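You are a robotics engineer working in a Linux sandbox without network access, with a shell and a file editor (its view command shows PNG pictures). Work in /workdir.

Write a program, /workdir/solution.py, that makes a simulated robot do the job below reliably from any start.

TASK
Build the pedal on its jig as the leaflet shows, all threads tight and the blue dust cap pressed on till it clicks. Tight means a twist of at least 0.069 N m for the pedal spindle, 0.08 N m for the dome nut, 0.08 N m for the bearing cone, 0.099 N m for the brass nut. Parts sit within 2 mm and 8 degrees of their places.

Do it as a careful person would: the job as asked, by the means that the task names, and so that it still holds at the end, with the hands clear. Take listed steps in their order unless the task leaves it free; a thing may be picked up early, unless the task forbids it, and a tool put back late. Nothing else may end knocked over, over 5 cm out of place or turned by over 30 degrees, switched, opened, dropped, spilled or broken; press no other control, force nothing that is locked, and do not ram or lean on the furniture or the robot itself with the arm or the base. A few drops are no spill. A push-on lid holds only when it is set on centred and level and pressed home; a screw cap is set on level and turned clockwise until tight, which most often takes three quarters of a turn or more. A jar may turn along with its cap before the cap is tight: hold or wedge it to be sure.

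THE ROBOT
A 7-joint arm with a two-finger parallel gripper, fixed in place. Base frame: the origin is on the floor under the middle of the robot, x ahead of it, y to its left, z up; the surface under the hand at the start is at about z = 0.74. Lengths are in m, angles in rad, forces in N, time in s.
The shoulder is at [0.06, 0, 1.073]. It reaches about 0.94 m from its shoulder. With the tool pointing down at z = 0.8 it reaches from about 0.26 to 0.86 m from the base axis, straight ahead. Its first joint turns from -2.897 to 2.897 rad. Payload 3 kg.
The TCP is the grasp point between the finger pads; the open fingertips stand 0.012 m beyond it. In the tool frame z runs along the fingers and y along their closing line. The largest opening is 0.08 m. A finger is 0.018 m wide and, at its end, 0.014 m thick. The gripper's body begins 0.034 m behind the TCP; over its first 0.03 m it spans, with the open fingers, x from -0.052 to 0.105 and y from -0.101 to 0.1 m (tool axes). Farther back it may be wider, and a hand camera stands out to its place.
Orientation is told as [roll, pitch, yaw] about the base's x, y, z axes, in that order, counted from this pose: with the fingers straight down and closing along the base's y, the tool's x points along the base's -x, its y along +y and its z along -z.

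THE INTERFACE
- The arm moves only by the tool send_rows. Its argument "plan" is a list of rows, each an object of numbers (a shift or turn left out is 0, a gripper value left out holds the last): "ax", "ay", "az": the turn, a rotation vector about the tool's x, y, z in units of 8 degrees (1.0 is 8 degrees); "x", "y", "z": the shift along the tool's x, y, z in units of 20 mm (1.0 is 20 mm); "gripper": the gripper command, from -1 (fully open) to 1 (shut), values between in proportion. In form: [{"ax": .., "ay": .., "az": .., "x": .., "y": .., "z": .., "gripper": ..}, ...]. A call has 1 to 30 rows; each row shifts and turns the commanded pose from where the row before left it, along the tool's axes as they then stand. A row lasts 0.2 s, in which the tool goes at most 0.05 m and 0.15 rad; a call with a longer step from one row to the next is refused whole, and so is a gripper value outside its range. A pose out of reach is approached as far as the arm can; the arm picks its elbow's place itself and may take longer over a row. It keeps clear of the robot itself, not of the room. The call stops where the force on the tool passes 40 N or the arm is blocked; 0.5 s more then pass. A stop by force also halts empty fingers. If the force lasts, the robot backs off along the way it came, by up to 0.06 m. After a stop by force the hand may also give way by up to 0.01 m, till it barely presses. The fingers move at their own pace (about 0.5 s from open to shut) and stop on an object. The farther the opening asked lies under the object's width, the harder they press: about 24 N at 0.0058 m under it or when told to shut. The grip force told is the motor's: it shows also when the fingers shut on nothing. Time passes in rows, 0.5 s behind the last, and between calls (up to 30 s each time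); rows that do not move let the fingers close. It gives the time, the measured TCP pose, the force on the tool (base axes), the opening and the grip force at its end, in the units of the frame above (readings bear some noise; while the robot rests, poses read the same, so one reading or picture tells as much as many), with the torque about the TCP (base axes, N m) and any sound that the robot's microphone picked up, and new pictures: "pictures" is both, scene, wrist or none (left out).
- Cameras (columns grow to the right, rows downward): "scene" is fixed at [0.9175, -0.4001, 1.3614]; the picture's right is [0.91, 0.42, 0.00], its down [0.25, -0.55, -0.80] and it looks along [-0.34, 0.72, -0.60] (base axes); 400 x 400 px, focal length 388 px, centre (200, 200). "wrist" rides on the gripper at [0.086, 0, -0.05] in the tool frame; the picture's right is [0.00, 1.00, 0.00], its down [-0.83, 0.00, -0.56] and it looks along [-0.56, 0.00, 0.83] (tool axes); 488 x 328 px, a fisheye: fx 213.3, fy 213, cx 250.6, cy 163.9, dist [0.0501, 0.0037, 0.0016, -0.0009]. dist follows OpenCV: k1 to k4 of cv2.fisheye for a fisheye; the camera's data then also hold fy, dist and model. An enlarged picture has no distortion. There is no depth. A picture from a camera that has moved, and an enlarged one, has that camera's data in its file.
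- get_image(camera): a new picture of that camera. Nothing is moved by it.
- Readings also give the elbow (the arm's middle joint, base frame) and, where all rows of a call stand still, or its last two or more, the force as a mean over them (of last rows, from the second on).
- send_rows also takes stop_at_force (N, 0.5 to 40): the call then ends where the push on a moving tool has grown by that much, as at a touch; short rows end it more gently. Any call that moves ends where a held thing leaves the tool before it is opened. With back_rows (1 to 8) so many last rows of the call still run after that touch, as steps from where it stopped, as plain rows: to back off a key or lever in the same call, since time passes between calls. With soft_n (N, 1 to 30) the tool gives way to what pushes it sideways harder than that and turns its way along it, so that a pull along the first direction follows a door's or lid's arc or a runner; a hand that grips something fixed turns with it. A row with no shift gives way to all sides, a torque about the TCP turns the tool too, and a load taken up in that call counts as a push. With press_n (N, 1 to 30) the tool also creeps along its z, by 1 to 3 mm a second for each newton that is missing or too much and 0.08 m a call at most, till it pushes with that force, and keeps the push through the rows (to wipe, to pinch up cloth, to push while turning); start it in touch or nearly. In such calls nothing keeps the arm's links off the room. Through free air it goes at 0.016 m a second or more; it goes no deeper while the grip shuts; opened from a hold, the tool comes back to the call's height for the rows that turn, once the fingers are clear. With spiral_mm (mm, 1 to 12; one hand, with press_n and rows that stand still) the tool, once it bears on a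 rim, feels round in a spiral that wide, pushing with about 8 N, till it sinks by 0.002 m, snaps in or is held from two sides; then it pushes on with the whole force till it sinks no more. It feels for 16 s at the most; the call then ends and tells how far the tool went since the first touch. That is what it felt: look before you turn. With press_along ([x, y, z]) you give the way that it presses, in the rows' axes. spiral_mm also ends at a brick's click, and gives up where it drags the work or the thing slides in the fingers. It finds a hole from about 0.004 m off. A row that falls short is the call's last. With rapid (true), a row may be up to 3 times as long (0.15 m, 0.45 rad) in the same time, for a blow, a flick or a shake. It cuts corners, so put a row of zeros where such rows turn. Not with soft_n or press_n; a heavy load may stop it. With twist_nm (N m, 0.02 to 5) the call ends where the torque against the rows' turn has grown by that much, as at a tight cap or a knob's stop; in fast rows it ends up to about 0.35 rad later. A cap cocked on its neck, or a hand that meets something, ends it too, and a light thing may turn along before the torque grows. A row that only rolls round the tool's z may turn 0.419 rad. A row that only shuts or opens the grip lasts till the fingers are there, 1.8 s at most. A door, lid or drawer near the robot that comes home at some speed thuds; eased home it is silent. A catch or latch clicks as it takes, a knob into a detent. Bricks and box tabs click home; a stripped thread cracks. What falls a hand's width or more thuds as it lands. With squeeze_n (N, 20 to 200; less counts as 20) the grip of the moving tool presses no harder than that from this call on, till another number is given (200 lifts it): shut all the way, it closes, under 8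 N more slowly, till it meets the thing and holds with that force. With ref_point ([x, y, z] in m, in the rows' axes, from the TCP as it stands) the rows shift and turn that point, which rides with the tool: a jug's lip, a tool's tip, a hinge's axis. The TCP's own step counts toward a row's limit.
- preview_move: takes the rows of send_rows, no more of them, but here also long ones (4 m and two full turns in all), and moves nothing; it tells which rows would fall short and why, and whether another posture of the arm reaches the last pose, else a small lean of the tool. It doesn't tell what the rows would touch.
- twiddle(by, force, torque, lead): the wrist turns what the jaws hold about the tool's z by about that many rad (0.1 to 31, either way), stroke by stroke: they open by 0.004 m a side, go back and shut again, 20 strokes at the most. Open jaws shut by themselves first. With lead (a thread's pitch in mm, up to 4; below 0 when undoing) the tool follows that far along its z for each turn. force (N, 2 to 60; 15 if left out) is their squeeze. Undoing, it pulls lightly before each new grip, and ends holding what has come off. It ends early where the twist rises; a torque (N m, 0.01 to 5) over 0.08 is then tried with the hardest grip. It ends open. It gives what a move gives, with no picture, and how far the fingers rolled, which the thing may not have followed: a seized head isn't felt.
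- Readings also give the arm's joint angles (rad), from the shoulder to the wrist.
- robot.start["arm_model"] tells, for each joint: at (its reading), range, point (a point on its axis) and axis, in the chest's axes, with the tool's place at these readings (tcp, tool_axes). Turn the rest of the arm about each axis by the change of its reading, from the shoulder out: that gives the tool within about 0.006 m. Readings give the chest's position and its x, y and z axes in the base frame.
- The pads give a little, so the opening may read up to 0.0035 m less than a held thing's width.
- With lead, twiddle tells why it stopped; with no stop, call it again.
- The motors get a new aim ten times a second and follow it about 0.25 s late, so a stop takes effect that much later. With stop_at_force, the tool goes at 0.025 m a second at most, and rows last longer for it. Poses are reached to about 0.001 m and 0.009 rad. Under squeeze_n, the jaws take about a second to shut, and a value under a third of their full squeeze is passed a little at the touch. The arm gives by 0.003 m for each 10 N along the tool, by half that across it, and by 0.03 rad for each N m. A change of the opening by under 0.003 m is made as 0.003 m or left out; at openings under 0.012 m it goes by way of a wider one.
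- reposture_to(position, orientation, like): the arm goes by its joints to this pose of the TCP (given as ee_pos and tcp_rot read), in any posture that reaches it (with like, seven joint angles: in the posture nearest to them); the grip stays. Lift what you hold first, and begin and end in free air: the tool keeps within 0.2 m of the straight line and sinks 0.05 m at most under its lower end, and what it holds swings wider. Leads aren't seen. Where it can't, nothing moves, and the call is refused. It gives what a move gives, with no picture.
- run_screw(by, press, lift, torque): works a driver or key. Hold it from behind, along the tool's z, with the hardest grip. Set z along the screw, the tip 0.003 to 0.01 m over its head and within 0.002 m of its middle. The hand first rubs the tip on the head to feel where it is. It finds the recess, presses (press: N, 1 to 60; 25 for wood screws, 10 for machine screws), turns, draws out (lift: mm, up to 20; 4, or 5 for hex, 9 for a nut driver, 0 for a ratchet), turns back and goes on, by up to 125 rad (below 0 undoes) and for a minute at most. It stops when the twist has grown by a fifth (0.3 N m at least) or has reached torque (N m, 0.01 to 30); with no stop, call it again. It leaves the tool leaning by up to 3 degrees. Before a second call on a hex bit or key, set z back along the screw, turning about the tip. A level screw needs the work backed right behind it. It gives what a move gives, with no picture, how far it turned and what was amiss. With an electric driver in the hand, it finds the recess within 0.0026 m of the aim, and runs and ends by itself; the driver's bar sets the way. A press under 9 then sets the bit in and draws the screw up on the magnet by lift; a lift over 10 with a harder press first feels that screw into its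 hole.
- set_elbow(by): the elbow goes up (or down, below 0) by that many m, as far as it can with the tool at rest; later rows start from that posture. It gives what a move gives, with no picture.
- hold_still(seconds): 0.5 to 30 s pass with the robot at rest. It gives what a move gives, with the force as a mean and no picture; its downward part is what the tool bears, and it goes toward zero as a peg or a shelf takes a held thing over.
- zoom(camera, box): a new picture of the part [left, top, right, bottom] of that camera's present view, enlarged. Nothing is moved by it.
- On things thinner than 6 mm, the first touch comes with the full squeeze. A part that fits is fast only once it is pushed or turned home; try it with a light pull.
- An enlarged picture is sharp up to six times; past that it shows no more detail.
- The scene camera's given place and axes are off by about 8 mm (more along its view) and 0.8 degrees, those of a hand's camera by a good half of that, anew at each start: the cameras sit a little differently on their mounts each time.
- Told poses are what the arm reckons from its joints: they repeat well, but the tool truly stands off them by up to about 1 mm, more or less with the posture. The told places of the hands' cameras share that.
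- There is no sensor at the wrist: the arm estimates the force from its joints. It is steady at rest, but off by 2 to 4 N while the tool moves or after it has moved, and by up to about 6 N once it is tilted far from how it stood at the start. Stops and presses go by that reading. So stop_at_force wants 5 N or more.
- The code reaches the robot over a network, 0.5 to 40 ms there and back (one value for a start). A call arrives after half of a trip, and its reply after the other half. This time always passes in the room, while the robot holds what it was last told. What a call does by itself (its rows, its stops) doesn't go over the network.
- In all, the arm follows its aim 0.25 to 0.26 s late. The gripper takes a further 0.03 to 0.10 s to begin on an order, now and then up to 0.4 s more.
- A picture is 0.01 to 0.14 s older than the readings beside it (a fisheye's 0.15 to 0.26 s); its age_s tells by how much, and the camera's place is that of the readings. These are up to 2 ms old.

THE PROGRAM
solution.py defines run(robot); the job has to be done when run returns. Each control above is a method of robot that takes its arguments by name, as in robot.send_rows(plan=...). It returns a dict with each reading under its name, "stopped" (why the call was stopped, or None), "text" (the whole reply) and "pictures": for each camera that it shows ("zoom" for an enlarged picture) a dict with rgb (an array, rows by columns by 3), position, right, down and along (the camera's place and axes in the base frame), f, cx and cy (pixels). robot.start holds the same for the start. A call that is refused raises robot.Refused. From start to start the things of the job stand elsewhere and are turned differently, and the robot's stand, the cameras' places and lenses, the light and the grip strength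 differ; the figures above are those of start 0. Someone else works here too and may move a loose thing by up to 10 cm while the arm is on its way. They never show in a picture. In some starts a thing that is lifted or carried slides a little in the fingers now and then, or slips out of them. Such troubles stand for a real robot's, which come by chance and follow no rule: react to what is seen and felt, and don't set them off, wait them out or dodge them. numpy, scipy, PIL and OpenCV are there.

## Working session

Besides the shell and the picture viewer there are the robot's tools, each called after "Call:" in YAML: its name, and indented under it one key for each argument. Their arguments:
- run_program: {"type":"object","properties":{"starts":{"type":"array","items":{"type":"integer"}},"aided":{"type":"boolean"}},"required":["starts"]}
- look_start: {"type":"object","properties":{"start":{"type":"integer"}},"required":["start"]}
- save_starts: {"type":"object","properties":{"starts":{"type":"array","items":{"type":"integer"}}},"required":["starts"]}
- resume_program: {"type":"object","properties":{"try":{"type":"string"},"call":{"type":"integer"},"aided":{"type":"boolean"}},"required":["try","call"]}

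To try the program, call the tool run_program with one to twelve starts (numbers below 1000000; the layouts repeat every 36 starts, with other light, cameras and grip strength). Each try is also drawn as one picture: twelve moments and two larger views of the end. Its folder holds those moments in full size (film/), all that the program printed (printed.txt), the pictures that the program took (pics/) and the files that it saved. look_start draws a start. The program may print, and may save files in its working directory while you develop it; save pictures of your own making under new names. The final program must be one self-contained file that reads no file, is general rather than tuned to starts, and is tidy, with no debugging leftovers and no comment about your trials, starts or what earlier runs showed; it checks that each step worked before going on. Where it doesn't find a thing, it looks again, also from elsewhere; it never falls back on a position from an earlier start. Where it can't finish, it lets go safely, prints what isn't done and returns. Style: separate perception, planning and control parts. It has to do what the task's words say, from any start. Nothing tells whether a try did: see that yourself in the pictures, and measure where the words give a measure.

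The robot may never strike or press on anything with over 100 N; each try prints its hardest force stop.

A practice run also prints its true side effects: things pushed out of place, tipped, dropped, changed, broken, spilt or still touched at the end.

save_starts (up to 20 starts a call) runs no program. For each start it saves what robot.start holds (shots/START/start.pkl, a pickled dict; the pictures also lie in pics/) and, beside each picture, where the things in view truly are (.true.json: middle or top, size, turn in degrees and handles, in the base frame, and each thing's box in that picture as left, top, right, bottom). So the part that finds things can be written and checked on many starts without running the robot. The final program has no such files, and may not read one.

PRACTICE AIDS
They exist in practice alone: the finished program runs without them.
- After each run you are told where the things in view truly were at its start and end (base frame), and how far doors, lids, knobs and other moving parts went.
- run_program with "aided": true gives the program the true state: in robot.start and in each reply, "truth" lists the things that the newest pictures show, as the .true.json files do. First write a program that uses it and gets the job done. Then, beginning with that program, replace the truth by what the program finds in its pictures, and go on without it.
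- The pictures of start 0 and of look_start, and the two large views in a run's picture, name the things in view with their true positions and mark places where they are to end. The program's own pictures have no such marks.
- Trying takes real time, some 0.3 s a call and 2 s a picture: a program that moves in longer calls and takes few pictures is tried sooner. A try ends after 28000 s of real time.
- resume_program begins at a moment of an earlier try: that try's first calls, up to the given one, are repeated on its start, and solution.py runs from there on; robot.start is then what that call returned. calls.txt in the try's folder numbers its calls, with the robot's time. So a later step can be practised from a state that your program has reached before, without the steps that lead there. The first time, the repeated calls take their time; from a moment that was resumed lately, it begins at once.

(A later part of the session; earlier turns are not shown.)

Call:
run_program:
  starts: [762,781,757,759,761,764,766,768,770,773,775,777]

```text
start 762: the program ran to its end; ended at 1900 s after 1004 calls; force stops 0; side effects: none; picture: runs/065_start762/film.png
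truly, at the start (base frame, m): red seal ring middle [0.335, 0.396, 0.766], turned -55.0 degrees; ball cage middle [0.369, 0.347, 0.764], turned -55.0 degrees; ball cage middle [0.404, 0.298, 0.764], turned -55.0 degrees; rod plate middle [0.604, 0.213, 0.784], turned -180.0 degrees; pedal barrel middle [0.537, 0.414, 0.785], turned -55.0 degrees; rubber block middle [0.695, 0.355, 0.775], turned 122.0 degrees; amber reflector middle [0.731, 0.194, 0.779], turned -43.0 degrees; rubber block middle [0.626, 0.12, 0.785], turned -166.0 degrees; amber reflector middle [0.773, 0.155, 0.779], turned -43.0 degrees; cup plate middle [0.412, 0.376, 0.767], turned -55.0 degrees; pedal spindle middle [0.488, 0.484, 0.816], turned -55.0 degrees; bearing cone middle [0.69, 0.15, 0.766], turned -43.0 degrees; brass nut middle [0.775, 0.072, 0.763], turned -43.0 degrees; blue dust cap middle [0.879, 0.277, 0.754], turned -108.0 degrees; steel parts board middle [0.446, 0.4, 0.754], turned -55.0 degrees
truly, at the end (base frame, m): rod plate middle [0.647, 0.279, 0.843], turned 136.0 degrees; pedal barrel middle [0.647, 0.279, 0.842], turned -11.0 degrees; rubber block middle [0.67, 0.256, 0.842], turned -47.0 degrees; amber reflector middle [0.676, 0.248, 0.846], turned -47.0 degrees; rubber block middle [0.623, 0.303, 0.842], turned 135.0 degrees; cup plate middle [0.647, 0.279, 0.88], turned -46.0 degrees; dome nut middle [0.668, 0.258, 0.886], turned -110.0 degrees; dome nut middle [0.625, 0.3, 0.886], turned 158.0 degrees; blue dust cap middle [0.647, 0.279, 0.894], turned -78.0 degrees; pedal leaflet middle [0.773, 0.52, 0.873], turned -47.0 degrees; steel parts board middle [0.446, 0.4, 0.754], turned -55.0 degrees; rubber parts board middle [0.76, 0.14, 0.753], turned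 -43.0 degrees
The pedal is built.

start 781: the program ran to its end; ended at 1633 s after 905 calls; force stops 0; side effects: none; picture: runs/065_start781/film.png
truly, at the start (base frame, m): red seal ring middle [0.177, 0.588, 0.766], turned -45.0 degrees; ball cage middle [0.22, 0.545, 0.764], turned -45.0 degrees; ball cage middle [0.262, 0.503, 0.764], turned -45.0 degrees; rod plate middle [0.213, 0.712, 0.783], turned 60.0 degrees; pedal barrel middle [0.373, 0.641, 0.785], turned -45.0 degrees; rubber block middle [0.489, 0.255, 0.785], turned 130.0 degrees; amber reflector middle [0.505, 0.409, 0.779], turned -53.0 degrees; rubber block middle [0.388, 0.421, 0.775], turned -3.0 degrees; amber reflector middle [0.54, 0.363, 0.779], turned -53.0 degrees; cup plate middle [0.257, 0.582, 0.767], turned -45.0 degrees; cone washer middle [0.492, 0.327, 0.763], turned -53.0 degrees; pedal spindle middle [0.313, 0.701, 0.816], turned -45.0 degrees; dome nut middle [0.286, 0.441, 0.746], turned -83.0 degrees; bearing cone middle [0.457, 0.373, 0.766], turned -53.0 degrees; brass nut middle [0.527, 0.28, 0.763], turned -53.0 degrees; blue dust cap middle [0.662, 0.301, 0.754], turned -126.0 degrees
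truly, at the end (base frame, m): rod plate middle [0.435, 0.492, 0.843], turned -45.0 degrees; pedal barrel middle [0.435, 0.492, 0.842], turned -1.0 degrees; rubber block middle [0.411, 0.515, 0.842], turned 136.0 degrees; rubber block middle [0.458, 0.469, 0.842], turned -45.0 degrees; amber reflector middle [0.403, 0.522, 0.846], turned -44.0 degrees; cup plate middle [0.435, 0.492, 0.88], turned -46.0 degrees; dome nut middle [0.414, 0.513, 0.886], turned 133.0 degrees; dome nut middle [0.456, 0.471, 0.886], turned 43.0 degrees; blue dust cap middle [0.435, 0.492, 0.894], turned -95.0 degrees; steel parts board middle [0.286, 0.612, 0.754], turned -45.0 degrees; pedal leaflet middle [0.631, 0.683, 0.873], turned -27.0 degrees; rubber parts board middle [0.524, 0.351, 0.753], turned -53.0 degrees
The pedal is built.

start 757: the program ran to its end; ended at 1671 s after 880 calls; force stops 0; side effects: none; picture: runs/065_start757/film.png
truly, at the start (base frame, m): red seal ring middle [0.406, 0.461, 0.766], turned -42.0 degrees; ball cage middle [0.45, 0.421, 0.764], turned -42.0 degrees; ball cage middle [0.495, 0.38, 0.764], turned -42.0 degrees; rod plate middle [0.366, 0.552, 0.783], turned -155.0 degrees; pedal barrel middle [0.598, 0.524, 0.785], turned -42.0 degrees; rubber block middle [0.52, 0.22, 0.775], turned -30.0 degrees; amber reflector middle [0.741, 0.274, 0.779], turned -45.0 degrees; rubber block middle [0.542, 0.31, 0.754], turned 45.0 degrees; amber reflector middle [0.782, 0.233, 0.779], turned -45.0 degrees; cup plate middle [0.485, 0.459, 0.767], turned -42.0 degrees; cone washer middle [0.739, 0.191, 0.763], turned -45.0 degrees; pedal spindle middle [0.535, 0.581, 0.816], turned -42.0 degrees; dome nut middle [0.808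, 0.252, 0.756], turned -102.0 degrees; dome nut middle [0.534, 0.264, 0.746], turned -10.0 degrees; bearing cone middle [0.698, 0.232, 0.766], turned -45.0 degrees; brass nut middle [0.78, 0.149, 0.763], turned -45.0 degrees
truly, at the end (base frame, m): rod plate middle [0.647, 0.35, 0.843], turned 135.0 degrees; pedal barrel middle [0.647, 0.35, 0.842], turned 1.0 degrees; rubber block middle [0.671, 0.327, 0.842], turned -46.0 degrees; amber reflector middle [0.677, 0.32, 0.846], turned -46.0 degrees; rubber block middle [0.624, 0.373, 0.842], turned 136.0 degrees; cup plate middle [0.647, 0.35, 0.88], turned -46.0 degrees; dome nut middle [0.626, 0.372, 0.886], turned 163.0 degrees; dome nut middle [0.668, 0.329, 0.886], turned -172.0 degrees; blue dust cap middle [0.647, 0.35, 0.894], turned 46.0 degrees; steel parts board middle [0.513, 0.49, 0.754], turned -42.0 degrees; pedal leaflet middle [0.777, 0.592, 0.873], turned -40.0 degrees; rubber parts board middle [0.768, 0.219, 0.753], turned -45.0 degrees
The pedal is built.

start 759: the program ran to its end; ended at 1690 s after 945 calls; force stops 0; side effects: none; picture: runs/065_start759/film.png
truly, at the start (base frame, m): red seal ring middle [0.378, 0.577, 0.766], turned -53.0 degrees; ball cage middle [0.415, 0.529, 0.764], turned -53.0 degrees; ball cage middle [0.451, 0.481, 0.764], turned -53.0 degrees; rod plate middle [0.344, 0.672, 0.783], turned 28.0 degrees; pedal barrel middle [0.579, 0.604, 0.785], turned -53.0 degrees; rubber block middle [0.636, 0.351, 0.785], turned -121.0 degrees; amber reflector middle [0.738, 0.422, 0.779], turned -45.0 degrees; rubber block middle [0.724, 0.169, 0.775], turned -150.0 degrees; amber reflector middle [0.779, 0.381, 0.779], turned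 -45.0 degrees; cup plate middle [0.456, 0.56, 0.767], turned -53.0 degrees; pedal spindle middle [0.527, 0.671, 0.816], turned -53.0 degrees; dome nut middle [0.538, 0.337, 0.746], turned 135.0 degrees; bearing cone middle [0.695, 0.379, 0.766], turned -45.0 degrees; blue dust cap middle [0.719, 0.559, 0.754], turned 53.0 degrees
truly, at the end (base frame, m): rod plate middle [0.647, 0.492, 0.843], turned -45.0 degrees; pedal barrel middle [0.647, 0.492, 0.842], turned -8.0 degrees; rubber block middle [0.67, 0.468, 0.842], turned -45.0 degrees; rubber block middle [0.624, 0.515, 0.842], turned 135.0 degrees; cup plate middle [0.647, 0.492, 0.88], turned -46.0 degrees; dome nut middle [0.668, 0.471, 0.886], turned -57.0 degrees; dome nut middle [0.626, 0.513, 0.886], turned 22.0 degrees; blue dust cap middle [0.647, 0.492, 0.894], turned -8.0 degrees; steel parts board middle [0.489, 0.586, 0.754], turned -53.0 degrees; rubber parts board middle [0.765, 0.367, 0.753], turned -45.0 degrees; pedal leaflet middle [0.859, 0.684, 0.873], turned -31.0 degrees
The pedal is built.

start 761: the program ran to its end; ended at 2063 s after 1163 calls; force stops 0; side effects: none; picture: runs/065_start761/film.png
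truly, at the start (base frame, m): red seal ring middle [0.331, 0.496, 0.766], turned -48.0 degrees; ball cage middle [0.371, 0.451, 0.764], turned -48.0 degrees; ball cage middle [0.411, 0.407, 0.764], turned -48.0 degrees; rod plate middle [0.717, 0.524, 0.75], turned 116.0 degrees; pedal barrel middle [0.529, 0.539, 0.785], turned -48.0 degrees; rubber block middle [0.557, 0.358, 0.775], turned 3.0 degrees; amber reflector middle [0.737, 0.318, 0.779], turned -49.0 degrees; rubber block middle [0.626, 0.167, 0.753], turned 151.0 degrees; amber reflector middle [0.775, 0.274, 0.779], turned -49.0 degrees; cup plate middle [0.41, 0.486, 0.767], turned -48.0 degrees; cone washer middle [0.73, 0.234, 0.763], turned -49.0 degrees; pedal spindle middle [0.473, 0.602, 0.816], turned -48.0 degrees; dome nut middle [0.815, 0.146, 0.746], turned -164.0 degrees; dome nut middle [0.765, 0.47, 0.746], turned -164.0 degrees; bearing cone middle [0.692, 0.278, 0.766], turned -49.0 degrees; brass nut middle [0.768, 0.191, 0.763], turned -49.0 degrees
truly, at the end (base frame, m): rod plate middle [0.647, 0.42, 0.843], turned 135.0 degrees; pedal barrel middle [0.647, 0.421, 0.842], turned -8.0 degrees; rubber block middle [0.671, 0.396, 0.842], turned -44.0 degrees; amber reflector middle [0.678, 0.389, 0.846], turned -44.0 degrees; rubber block middle [0.624, 0.444, 0.842], turned 135.0 degrees; cup plate middle [0.647, 0.421, 0.88], turned -46.0 degrees; dome nut middle [0.626, 0.442, 0.886], turned 122.0 degrees; dome nut middle [0.668, 0.399, 0.886], turned -120.0 degrees; blue dust cap middle [0.647, 0.421, 0.894], turned -116.0 degrees; steel parts board middle [0.442, 0.514, 0.754], turned -48.0 degrees; pedal leaflet middle [0.882, 0.58, 0.873], turned -40.0 degrees; rubber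 parts board middle [0.76, 0.261, 0.753], turned -49.0 degrees
The pedal is built.

start 764: the program ran to its end; ended at 2284 s after 1307 calls; force stops 0; side effects: none; picture: runs/065_start764/film.png
truly, at the start (base frame, m): red seal ring middle [0.411, 0.363, 0.766], turned -49.0 degrees; ball cage middle [0.45, 0.318, 0.764], turned -49.0 degrees; ball cage middle [0.489, 0.272, 0.764], turned -49.0 degrees; rod plate middle [0.607, 0.224, 0.75], turned 116.0 degrees; pedal barrel middle [0.609, 0.403, 0.785], turned -49.0 degrees; rubber block middle [0.644, 0.091, 0.775], turned 67.0 degrees; amber reflector middle [0.827, 0.175, 0.779], turned -43.0 degrees; rubber block middle [0.64, 0.174, 0.775], turned 63.0 degrees; amber reflector middle [0.87, 0.136, 0.779], turned -43.0 degrees; cup plate middle [0.489, 0.352, 0.767], turned -49.0 degrees; cone washer middle [0.829, 0.092, 0.763], turned -43.0 degrees; pedal spindle middle [0.554, 0.467, 0.816], turned -49.0 degrees; bearing cone middle [0.786, 0.132, 0.766], turned -43.0 degrees; brass nut middle [0.871, 0.053, 0.763], turned -43.0 degrees; blue dust cap middle [0.696, 0.16, 0.754], turned -90.0 degrees; folded yellow t-shirt middle [0.336, 0.612, 0.771], turned -44.0 degrees
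truly, at the end (base frame, m): rod plate middle [0.718, 0.28, 0.843], turned 133.0 degrees; pedal barrel middle [0.718, 0.28, 0.842], turned 23.0 degrees; rubber block middle [0.741, 0.256, 0.842], turned -47.0 degrees; amber reflector middle [0.748, 0.249, 0.846], turned -47.0 degrees; rubber block middle [0.695, 0.303, 0.842], turned 134.0 degrees; cup plate middle [0.718, 0.28, 0.88], turned -48.0 degrees; dome nut middle [0.697, 0.302, 0.886], turned -126.0 degrees; dome nut middle [0.738, 0.258, 0.886], turned 119.0 degrees; blue dust cap middle [0.714, 0.28, 0.896], turned -55.0 degrees; pedal leaflet middle [0.886, 0.5, 0.873], turned -56.0 degrees; rubber parts board middle [0.856, 0.121, 0.753], turned -43.0 degrees; steel parts board middle [0.521, 0.379, 0.754], turned -49.0 degrees
Stopped: there is no way to take the cap.
Not done: cap.

start 766: the program ran to its end; ended at 1817 s after 998 calls; force stops 0; side effects: none; picture: runs/065_start766/film.png
truly, at the start (base frame, m): red seal ring middle [0.313, 0.447, 0.766], turned -38.0 degrees; ball cage middle [0.36, 0.41, 0.764], turned -38.0 degrees; ball cage middle [0.407, 0.373, 0.764], turned -38.0 degrees; rod plate middle [0.476, 0.406, 0.755], turned 89.0 degrees; pedal barrel middle [0.501, 0.523, 0.785], turned -38.0 degrees; rubber block middle [0.653, 0.093, 0.775], turned -14.0 degrees; amber reflector middle [0.705, 0.292, 0.779], turned -45.0 degrees; rubber block middle [0.824, 0.335, 0.775], turned 140.0 degrees; amber reflector middle [0.746, 0.251, 0.779], turned -45.0 degrees; cup plate middle [0.392, 0.451, 0.767], turned -38.0 degrees; cone washer middle [0.704, 0.209, 0.763], turned -45.0 degrees; pedal spindle middle [0.434, 0.576, 0.816], turned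 -38.0 degrees; dome nut middle [0.764, 0.088, 0.746], turned -59.0 degrees; bearing cone middle [0.663, 0.25, 0.766], turned -45.0 degrees; brass nut middle [0.745, 0.168, 0.763], turned -45.0 degrees; blue dust cap middle [0.88, 0.315, 0.754], turned 38.0 degrees
truly, at the end (base frame, m): rod plate middle [0.612, 0.386, 0.843], turned -46.0 degrees; pedal barrel middle [0.612, 0.386, 0.842], turned -10.0 degrees; rubber block middle [0.588, 0.41, 0.842], turned 135.0 degrees; amber reflector middle [0.642, 0.356, 0.846], turned -45.0 degrees; rubber block middle [0.635, 0.362, 0.842], turned -45.0 degrees; cup plate middle [0.612, 0.385, 0.88], turned -47.0 degrees; dome nut middle [0.591, 0.407, 0.886], turned -147.0 degrees; dome nut middle [0.633, 0.364, 0.886], turned -168.0 degrees; blue dust cap middle [0.612, 0.385, 0.894], turned 29.0 degrees; steel parts board middle [0.419, 0.484, 0.754], turned -38.0 degrees; pedal leaflet middle [0.827, 0.559, 0.873], turned -45.0 degrees; rubber parts board middle [0.732, 0.237, 0.753], turned -45.0 degrees
The pedal is built.

start 768: the program ran to its end; ended at 1754 s after 936 calls; force stops 0; side effects: none; picture: runs/065_start768/film.png
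truly, at the start (base frame, m): red seal ring middle [0.39, 0.271, 0.766], turned -40.0 degrees; ball cage middle [0.436, 0.232, 0.764], turned -40.0 degrees; ball cage middle [0.482, 0.193, 0.764], turned -40.0 degrees; rod plate middle [0.539, 0.505, 0.783], turned 131.0 degrees; pedal barrel middle [0.58, 0.341, 0.785], turned -40.0 degrees; rubber block middle [0.644, 0.115, 0.775], turned -133.0 degrees; amber reflector middle [0.74, 0.115, 0.779], turned -45.0 degrees; rubber block middle [0.725, 0.274, 0.775], turned -45.0 degrees; amber reflector middle [0.781, 0.074, 0.779], turned -45.0 degrees; cup plate middle [0.47, 0.272, 0.767], turned -40.0 degrees; pedal spindle middle [0.516, 0.396, 0.816], turned -40.0 degrees; bearing cone middle [0.698, 0.073, 0.766], turned -45.0 degrees; blue dust cap middle [0.757, 0.235, 0.754], turned -22.0 degrees; folded yellow t-shirt middle [0.265, 0.541, 0.771], turned -44.0 degrees; folded yellow t-shirt middle [0.269, 0.551, 0.75], turned -46.0 degrees; steel parts board middle [0.497, 0.304, 0.754], turned -40.0 degrees
truly, at the end (base frame, m): rod plate middle [0.647, 0.208, 0.843], turned 136.0 degrees; pedal barrel middle [0.647, 0.209, 0.842], turned 20.0 degrees; rubber block middle [0.624, 0.232, 0.842], turned 135.0 degrees; rubber block middle [0.671, 0.185, 0.842], turned -44.0 degrees; amber reflector middle [0.617, 0.239, 0.846], turned -45.0 degrees; cup plate middle [0.647, 0.208, 0.88], turned -46.0 degrees; dome nut middle [0.668, 0.187, 0.886], turned -2.0 degrees; dome nut middle [0.626, 0.229, 0.886], turned 35.0 degrees; blue dust cap middle [0.647, 0.208, 0.894], turned -94.0 degrees; steel parts board middle [0.497, 0.304, 0.754], turned -40.0 degrees; pedal leaflet middle [0.851, 0.351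, 0.873], turned -47.0 degrees; rubber parts board middle [0.767, 0.06, 0.753], turned -45.0 degrees
The pedal is built.

start 770: the program ran to its end; ended at 1705 s after 912 calls; force stops 0; side effects: none; picture: runs/065_start770/film.png
truly, at the start (base frame, m): red seal ring middle [0.378, 0.442, 0.766], turned -75.0 degrees; ball cage middle [0.394, 0.384, 0.764], turned -75.0 degrees; ball cage middle [0.409, 0.325, 0.764], turned -75.0 degrees; rod plate middle [0.516, 0.544, 0.783], turned -139.0 degrees; pedal barrel middle [0.574, 0.39, 0.785], turned -75.0 degrees; rubber block middle [0.692, 0.375, 0.775], turned -21.0 degrees; amber reflector middle [0.729, 0.197, 0.779], turned -45.0 degrees; rubber block middle [0.726, -0.061, 0.775], turned -59.0 degrees; amber reflector middle [0.77, 0.156, 0.779], turned -45.0 degrees; cup plate middle [0.444, 0.397, 0.767], turned -75.0 degrees; pedal spindle middle [0.552, 0.472, 0.816], turned -75.0 degrees; dome nut middle [0.746, 0.334, 0.746], turned -140.0 degrees; bearing cone middle [0.687, 0.154, 0.766], turned -45.0 degrees; blue dust cap middle [0.605, 0.245, 0.754], turned -3.0 degrees; rubber parts board middle [0.756, 0.142, 0.753], turned -45.0 degrees
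truly, at the end (base frame, m): rod plate middle [0.648, 0.28, 0.843], turned 134.0 degrees; pedal barrel middle [0.647, 0.279, 0.842], turned -12.0 degrees; rubber block middle [0.624, 0.304, 0.842], turned 135.0 degrees; rubber block middle [0.671, 0.256, 0.842], turned -42.0 degrees; amber reflector middle [0.617, 0.311, 0.846], turned -45.0 degrees; cup plate middle [0.648, 0.279, 0.88], turned -47.0 degrees; dome nut middle [0.669, 0.258, 0.886], turned 180.0 degrees; dome nut middle [0.626, 0.301, 0.886], turned 124.0 degrees; blue dust cap middle [0.648, 0.279, 0.894], turned 104.0 degrees; steel parts board middle [0.485, 0.407, 0.754], turned -75.0 degrees; pedal leaflet middle [0.814, 0.494, 0.873], turned -43.0 degrees; rubber parts board middle [0.756, 0.142, 0.753], turned -45.0 degrees
The pedal is built.

start 773: the program ran to its end; ended at 1088 s after 815 calls; force stops 1, the hardest at 40 N; side effects: pedal block on the floor; picture: runs/065_start773/film.png
truly, at the start (base frame, m): red seal ring middle [0.272, 0.425, 0.766], turned -49.0 degrees; ball cage middle [0.312, 0.38, 0.764], turned -49.0 degrees; ball cage middle [0.352, 0.335, 0.764], turned -49.0 degrees; rod plate middle [0.535, 0.25, 0.783], turned 57.0 degrees; pedal barrel middle [0.471, 0.467, 0.785], turned -49.0 degrees; rubber block middle [0.468, 0.342, 0.775], turned -144.0 degrees; amber reflector middle [0.67, 0.257, 0.779], turned -45.0 degrees; rubber block middle [0.622, 0.046, 0.775], turned -105.0 degrees; amber reflector middle [0.711, 0.216, 0.779], turned -45.0 degrees; cup plate middle [0.351, 0.415, 0.767], turned -49.0 degrees; cone washer middle [0.668, 0.173, 0.763], turned -45.0 degrees; pedal spindle middle [0.414, 0.53, 0.816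], turned -49.0 degrees; dome nut middle [0.817, 0.24, 0.756], turned -150.0 degrees; bearing cone middle [0.627, 0.214, 0.766], turned -45.0 degrees; brass nut middle [0.709, 0.132, 0.763], turned -45.0 degrees; blue dust cap middle [0.659, 0.378, 0.754], turned -74.0 degrees
truly, at the end (base frame, m): rod plate middle [0.577, 0.35, 0.843], turned 135.0 degrees; pedal barrel middle [0.577, 0.35, 0.842], turned 13.0 degrees; rubber block middle [0.601, 0.326, 0.842], turned -45.0 degrees; amber reflector middle [0.67, 0.257, 0.779], turned -45.0 degrees; amber reflector middle [0.711, 0.216, 0.779], turned -45.0 degrees; cup plate middle [0.351, 0.415, 0.767], turned -49.0 degrees; cone washer middle [0.668, 0.173, 0.763], turned -45.0 degrees; pedal spindle middle [0.576, 0.35, 0.838], turned 37.0 degrees; dome nut middle [0.817, 0.24, 0.756], turned -150.0 degrees; dome nut middle [0.689, 0.337, 0.746], turned -163.0 degrees; bearing cone middle [0.627, 0.214, 0.766], turned -45.0 degrees; brass nut middle [0.709, 0.132, 0.763], turned -45.0 degrees; blue dust cap middle [0.659, 0.378, 0.754], turned -74.0 degrees; rubber parts board middle [0.697, 0.202, 0.753], turned -45.0 degrees; pedal leaflet middle [0.753, 0.53, 0.873], turned -35.0 degrees
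Stopped: the block was not found.
Not done: block, reflector, reflector, cup plate, dome nut, dome nut, cage, cone, washer, brass nut, cap.

start 775: the program ran to its end; ended at 1684 s after 888 calls; force stops 0; side effects: none; picture: runs/065_start775/film.png
truly, at the start (base frame, m): red seal ring middle [0.311, 0.481, 0.766], turned -45.0 degrees; ball cage middle [0.354, 0.439, 0.764], turned -45.0 degrees; ball cage middle [0.396, 0.396, 0.764], turned -45.0 degrees; rod plate middle [0.507, 0.325, 0.785], turned -143.0 degrees; pedal barrel middle [0.507, 0.535, 0.785], turned -45.0 degrees; rubber block middle [0.574, 0.252, 0.775], turned -36.0 degrees; amber reflector middle [0.672, 0.242, 0.779], turned -45.0 degrees; rubber block middle [0.623, 0.485, 0.775], turned -142.0 degrees; amber reflector middle [0.713, 0.201, 0.779], turned -45.0 degrees; cup plate middle [0.391, 0.476, 0.767], turned -45.0 degrees; cone washer middle [0.671, 0.158, 0.763], turned -45.0 degrees; pedal spindle middle [0.447, 0.595, 0.816], turned -45.0 degrees; dome nut middle [0.796, 0.177, 0.756], turned 71.0 degrees; dome nut middle [0.606, 0.063, 0.746], turned 90.0 degrees; bearing cone middle [0.629, 0.199, 0.766], turned -45.0 degrees; brass nut middle [0.712, 0.118, 0.763], turned -45.0 degrees
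truly, at the end (base frame, m): rod plate middle [0.576, 0.351, 0.843], turned -45.0 degrees; pedal barrel middle [0.576, 0.35, 0.842], turned -7.0 degrees; rubber block middle [0.553, 0.374, 0.842], turned 135.0 degrees; amber reflector middle [0.607, 0.321, 0.846], turned -45.0 degrees; rubber block middle [0.6, 0.327, 0.842], turned -45.0 degrees; cup plate middle [0.577, 0.35, 0.88], turned -47.0 degrees; dome nut middle [0.555, 0.372, 0.886], turned -34.0 degrees; dome nut middle [0.598, 0.329, 0.886], turned -54.0 degrees; blue dust cap middle [0.577, 0.35, 0.894], turned -22.0 degrees; steel parts board middle [0.42, 0.505, 0.754], turned -45.0 degrees; pedal leaflet middle [0.806, 0.525, 0.873], turned -46.0 degrees; rubber parts board middle [0.699, 0.187, 0.753], turned -45.0 degrees
The pedal is built.

start 777: the program ran to its end; ended at 1735 s after 958 calls; force stops 0; side effects: none; picture: runs/065_start777/film.png
truly, at the start (base frame, m): red seal ring middle [0.265, 0.462, 0.766], turned -54.0 degrees; ball cage middle [0.301, 0.413, 0.764], turned -54.0 degrees; ball cage middle [0.336, 0.365, 0.764], turned -54.0 degrees; rod plate middle [0.438, 0.646, 0.784], turned 89.0 degrees; pedal barrel middle [0.466, 0.485, 0.785], turned -54.0 degrees; rubber block middle [0.656, 0.347, 0.753], turned -79.0 degrees; amber reflector middle [0.634, 0.221, 0.779], turned -45.0 degrees; rubber block middle [0.589, 0.383, 0.775], turned 101.0 degrees; amber reflector middle [0.675, 0.18, 0.779], turned -45.0 degrees; cup plate middle [0.342, 0.444, 0.767], turned -54.0 degrees; cone washer middle [0.633, 0.138, 0.763], turned -45.0 degrees; pedal spindle middle [0.416, 0.554, 0.816], turned -54.0 degrees; dome nut middle [0.747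, 0.226, 0.756], turned 7.0 degrees; dome nut middle [0.429, 0.209, 0.746], turned 172.0 degrees; bearing cone middle [0.592, 0.179, 0.766], turned -45.0 degrees; brass nut middle [0.674, 0.097, 0.763], turned -45.0 degrees
truly, at the end (base frame, m): rod plate middle [0.541, 0.315, 0.843], turned -45.0 degrees; pedal barrel middle [0.541, 0.315, 0.842], turned -23.0 degrees; rubber block middle [0.564, 0.292, 0.842], turned -44.0 degrees; amber reflector middle [0.572, 0.286, 0.846], turned -44.0 degrees; rubber block middle [0.517, 0.338, 0.842], turned 135.0 degrees; cup plate middle [0.541, 0.315, 0.88], turned -46.0 degrees; dome nut middle [0.519, 0.336, 0.886], turned -94.0 degrees; dome nut middle [0.562, 0.294, 0.886], turned -2.0 degrees; blue dust cap middle [0.541, 0.315, 0.894], turned 43.0 degrees; steel parts board middle [0.376, 0.469, 0.754], turned -54.0 degrees; pedal leaflet middle [0.746, 0.488, 0.873], turned -46.0 degrees; rubber parts board middle [0.661, 0.166, 0.753], turned -45.0 degrees
The pedal is built.
```

```bash
cd /workdir; cp solution.py dev/solution_065.py; cp -r src dev/src065; ls src; wc -l src/*; tail -n 150 runs/065_start764/calls.txt | cut -c1-220
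```

```text
00_geometry.py
10_shape.py
12_models.py
14_kinds.py
16_steps.py
20_world.py
30_view.py
32_fit.py
34_search.py
36_bench.py
38_close.py
40_kin.py
42_space.py
44_grasp.py
60_arm.py
62_hand.py
64_scout.py
66_build.py
   115 src/00_geometry.py
   182 src/10_shape.py
   151 src/12_models.py
   119 src/14_kinds.py
    64 src/16_steps.py
   169 src/20_world.py
   176 src/30_view.py
   252 src/32_fit.py
   148 src/34_search.py
   178 src/36_bench.py
   113 src/38_close.py
   110 src/40_kin.py
   147 src/42_space.py
   520 src/44_grasp.py
   144 src/60_arm.py
   110 src/62_hand.py
   207 src/64_scout.py
   340 src/66_build.py
  3245 total
1158 2097.3 s zoom
1159 2098.8 s send_rows
1160 2099.9 s send_rows
1161 2100.9 s hold_still
1162 2100.9 s zoom
1163 2104.7 s send_rows
1164 2105.7 s hold_still
1165 2105.7 s zoom
1166 2107.5 s send_rows
1167 2108.5 s hold_still
1168 2108.5 s zoom
1169 2112.7 s send_rows
1170 2113.7 s hold_still
1171 2113.7 s zoom
1172 2115.4 s send_rows
1173 2116.4 s hold_still
1174 2116.4 s zoom
1175 2120.0 s send_rows
1176 2121.0 s hold_still
1177 2121.0 s zoom
1178 2122.6 s send_rows
1179 2123.6 s hold_still
1180 2123.6 s zoom
1181 2127.4 s send_rows
1182 2128.4 s hold_still
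1183 2128.4 s zoom
1184 2130.2 s send_rows
1185 2131.2 s hold_still
1186 2131.2 s zoom
1187 2134.9 s send_rows
1188 2135.9 s hold_still
1189 2135.9 s zoom
1190 2137.6 s send_rows
1191 2138.6 s hold_still
1192 2138.6 s zoom
1193 2142.4 s send_rows
1194 2143.4 s hold_still
1195 2143.4 s zoom
1196 2145.3 s send_rows
1197 2146.3 s hold_still
1198 2146.3 s zoom
1199 2150.0 s send_rows
1200 2151.1 s hold_still
1201 2151.1 s zoom
1202 2152.7 s send_rows
1203 2153.7 s hold_still
1204 2153.7 s zoom
1205 2157.5 s send_rows
1206 2158.5 s hold_still
1207 2158.5 s zoom
1208 2160.0 s send_rows
1209 2160.9 s send_rows
1210 2162.0 s hold_still
1211 2162.0 s zoom
1212 2165.6 s send_rows
1213 2166.6 s hold_still
1214 2166.6 s zoom
1215 2168.3 s send_rows
1216 2169.3 s hold_still
1217 2169.4 s zoom
1218 2173.2 s send_rows
1219 2174.2 s hold_still
1220 2174.2 s zoom
1221 2176.0 s send_rows
1222 2177.0 s hold_still
1223 2177.0 s zoom
1224 2180.7 s send_rows
1225 2181.8 s hold_still
1226 2181.8 s zoom
1227 2183.4 s send_rows
1228 2184.4 s hold_still
1229 2184.4 s zoom
1230 2188.3 s send_rows
1231 2189.3 s hold_still
1232 2189.3 s zoom
1233 2191.2 s send_rows
1234 2192.2 s hold_still
1235 2192.2 s zoom
1236 2195.9 s send_rows
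1237 2196.9 s hold_still
1238 2196.9 s zoom
1239 2198.6 s send_rows
1240 2199.6 s hold_still
1241 2199.6 s zoom
1242 2203.3 s send_rows
1243 2204.3 s hold_still
1244 2204.3 s zoom
1245 2206.1 s send_rows
1246 2207.1 s hold_still
1247 2207.1 s zoom
1248 2210.9 s send_rows
1249 2211.9 s hold_still
1250 2211.9 s zoom
1251 2213.5 s send_rows
1252 2214.5 s hold_still
1253 2214.5 s zoom
1254 2218.5 s send_rows
1255 2219.6 s hold_still
1256 2219.6 s zoom
1257 2221.1 s send_rows
1258 2222.1 s send_rows
1259 2223.1 s hold_still
1260 2223.1 s zoom
1261 2226.9 s send_rows
1262 2227.9 s hold_still
1263 2227.9 s zoom
1264 2229.5 s send_rows
1265 2230.5 s hold_still
1266 2230.5 s zoom
1267 2234.4 s send_rows
1268 2235.4 s hold_still
1269 2235.4 s zoom
1270 2237.1 s send_rows
1271 2238.1 s hold_still
1272 2238.1 s zoom
1273 2241.7 s send_rows
1274 2242.7 s hold_still
1275 2242.8 s zoom
1276 2244.4 s send_rows
1277 2245.4 s hold_still
1278 2245.4 s zoom
1279 2249.3 s send_rows
1280 2250.3 s hold_still
1281 2250.3 s zoom
1282 2252.1 s send_rows
1283 2253.1 s hold_still
1284 2253.1 s zoom
1285 2256.8 s send_rows
1286 2257.8 s hold_still
1287 2257.8 s zoom
1288 2259.4 s send_rows
1289 2260.4 s hold_still
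1290 2260.4 s zoom
1291 2264.3 s send_rows
1292 2265.3 s hold_still
1293 2265.3 s zoom
1294 2267.0 s send_rows
1295 2268.0 s hold_still
1296 2268.1 s zoom
1297 2271.8 s send_rows
1298 2272.8 s hold_still
1299 2272.8 s zoom
1300 2274.5 s send_rows
1301 2275.5 s hold_still
1302 2275.5 s zoom
1303 2279.4 s send_rows
1304 2280.5 s hold_still
1305 2280.5 s zoom
1306 2281.9 s send_rows
1307 2283.8 s send_rows
```

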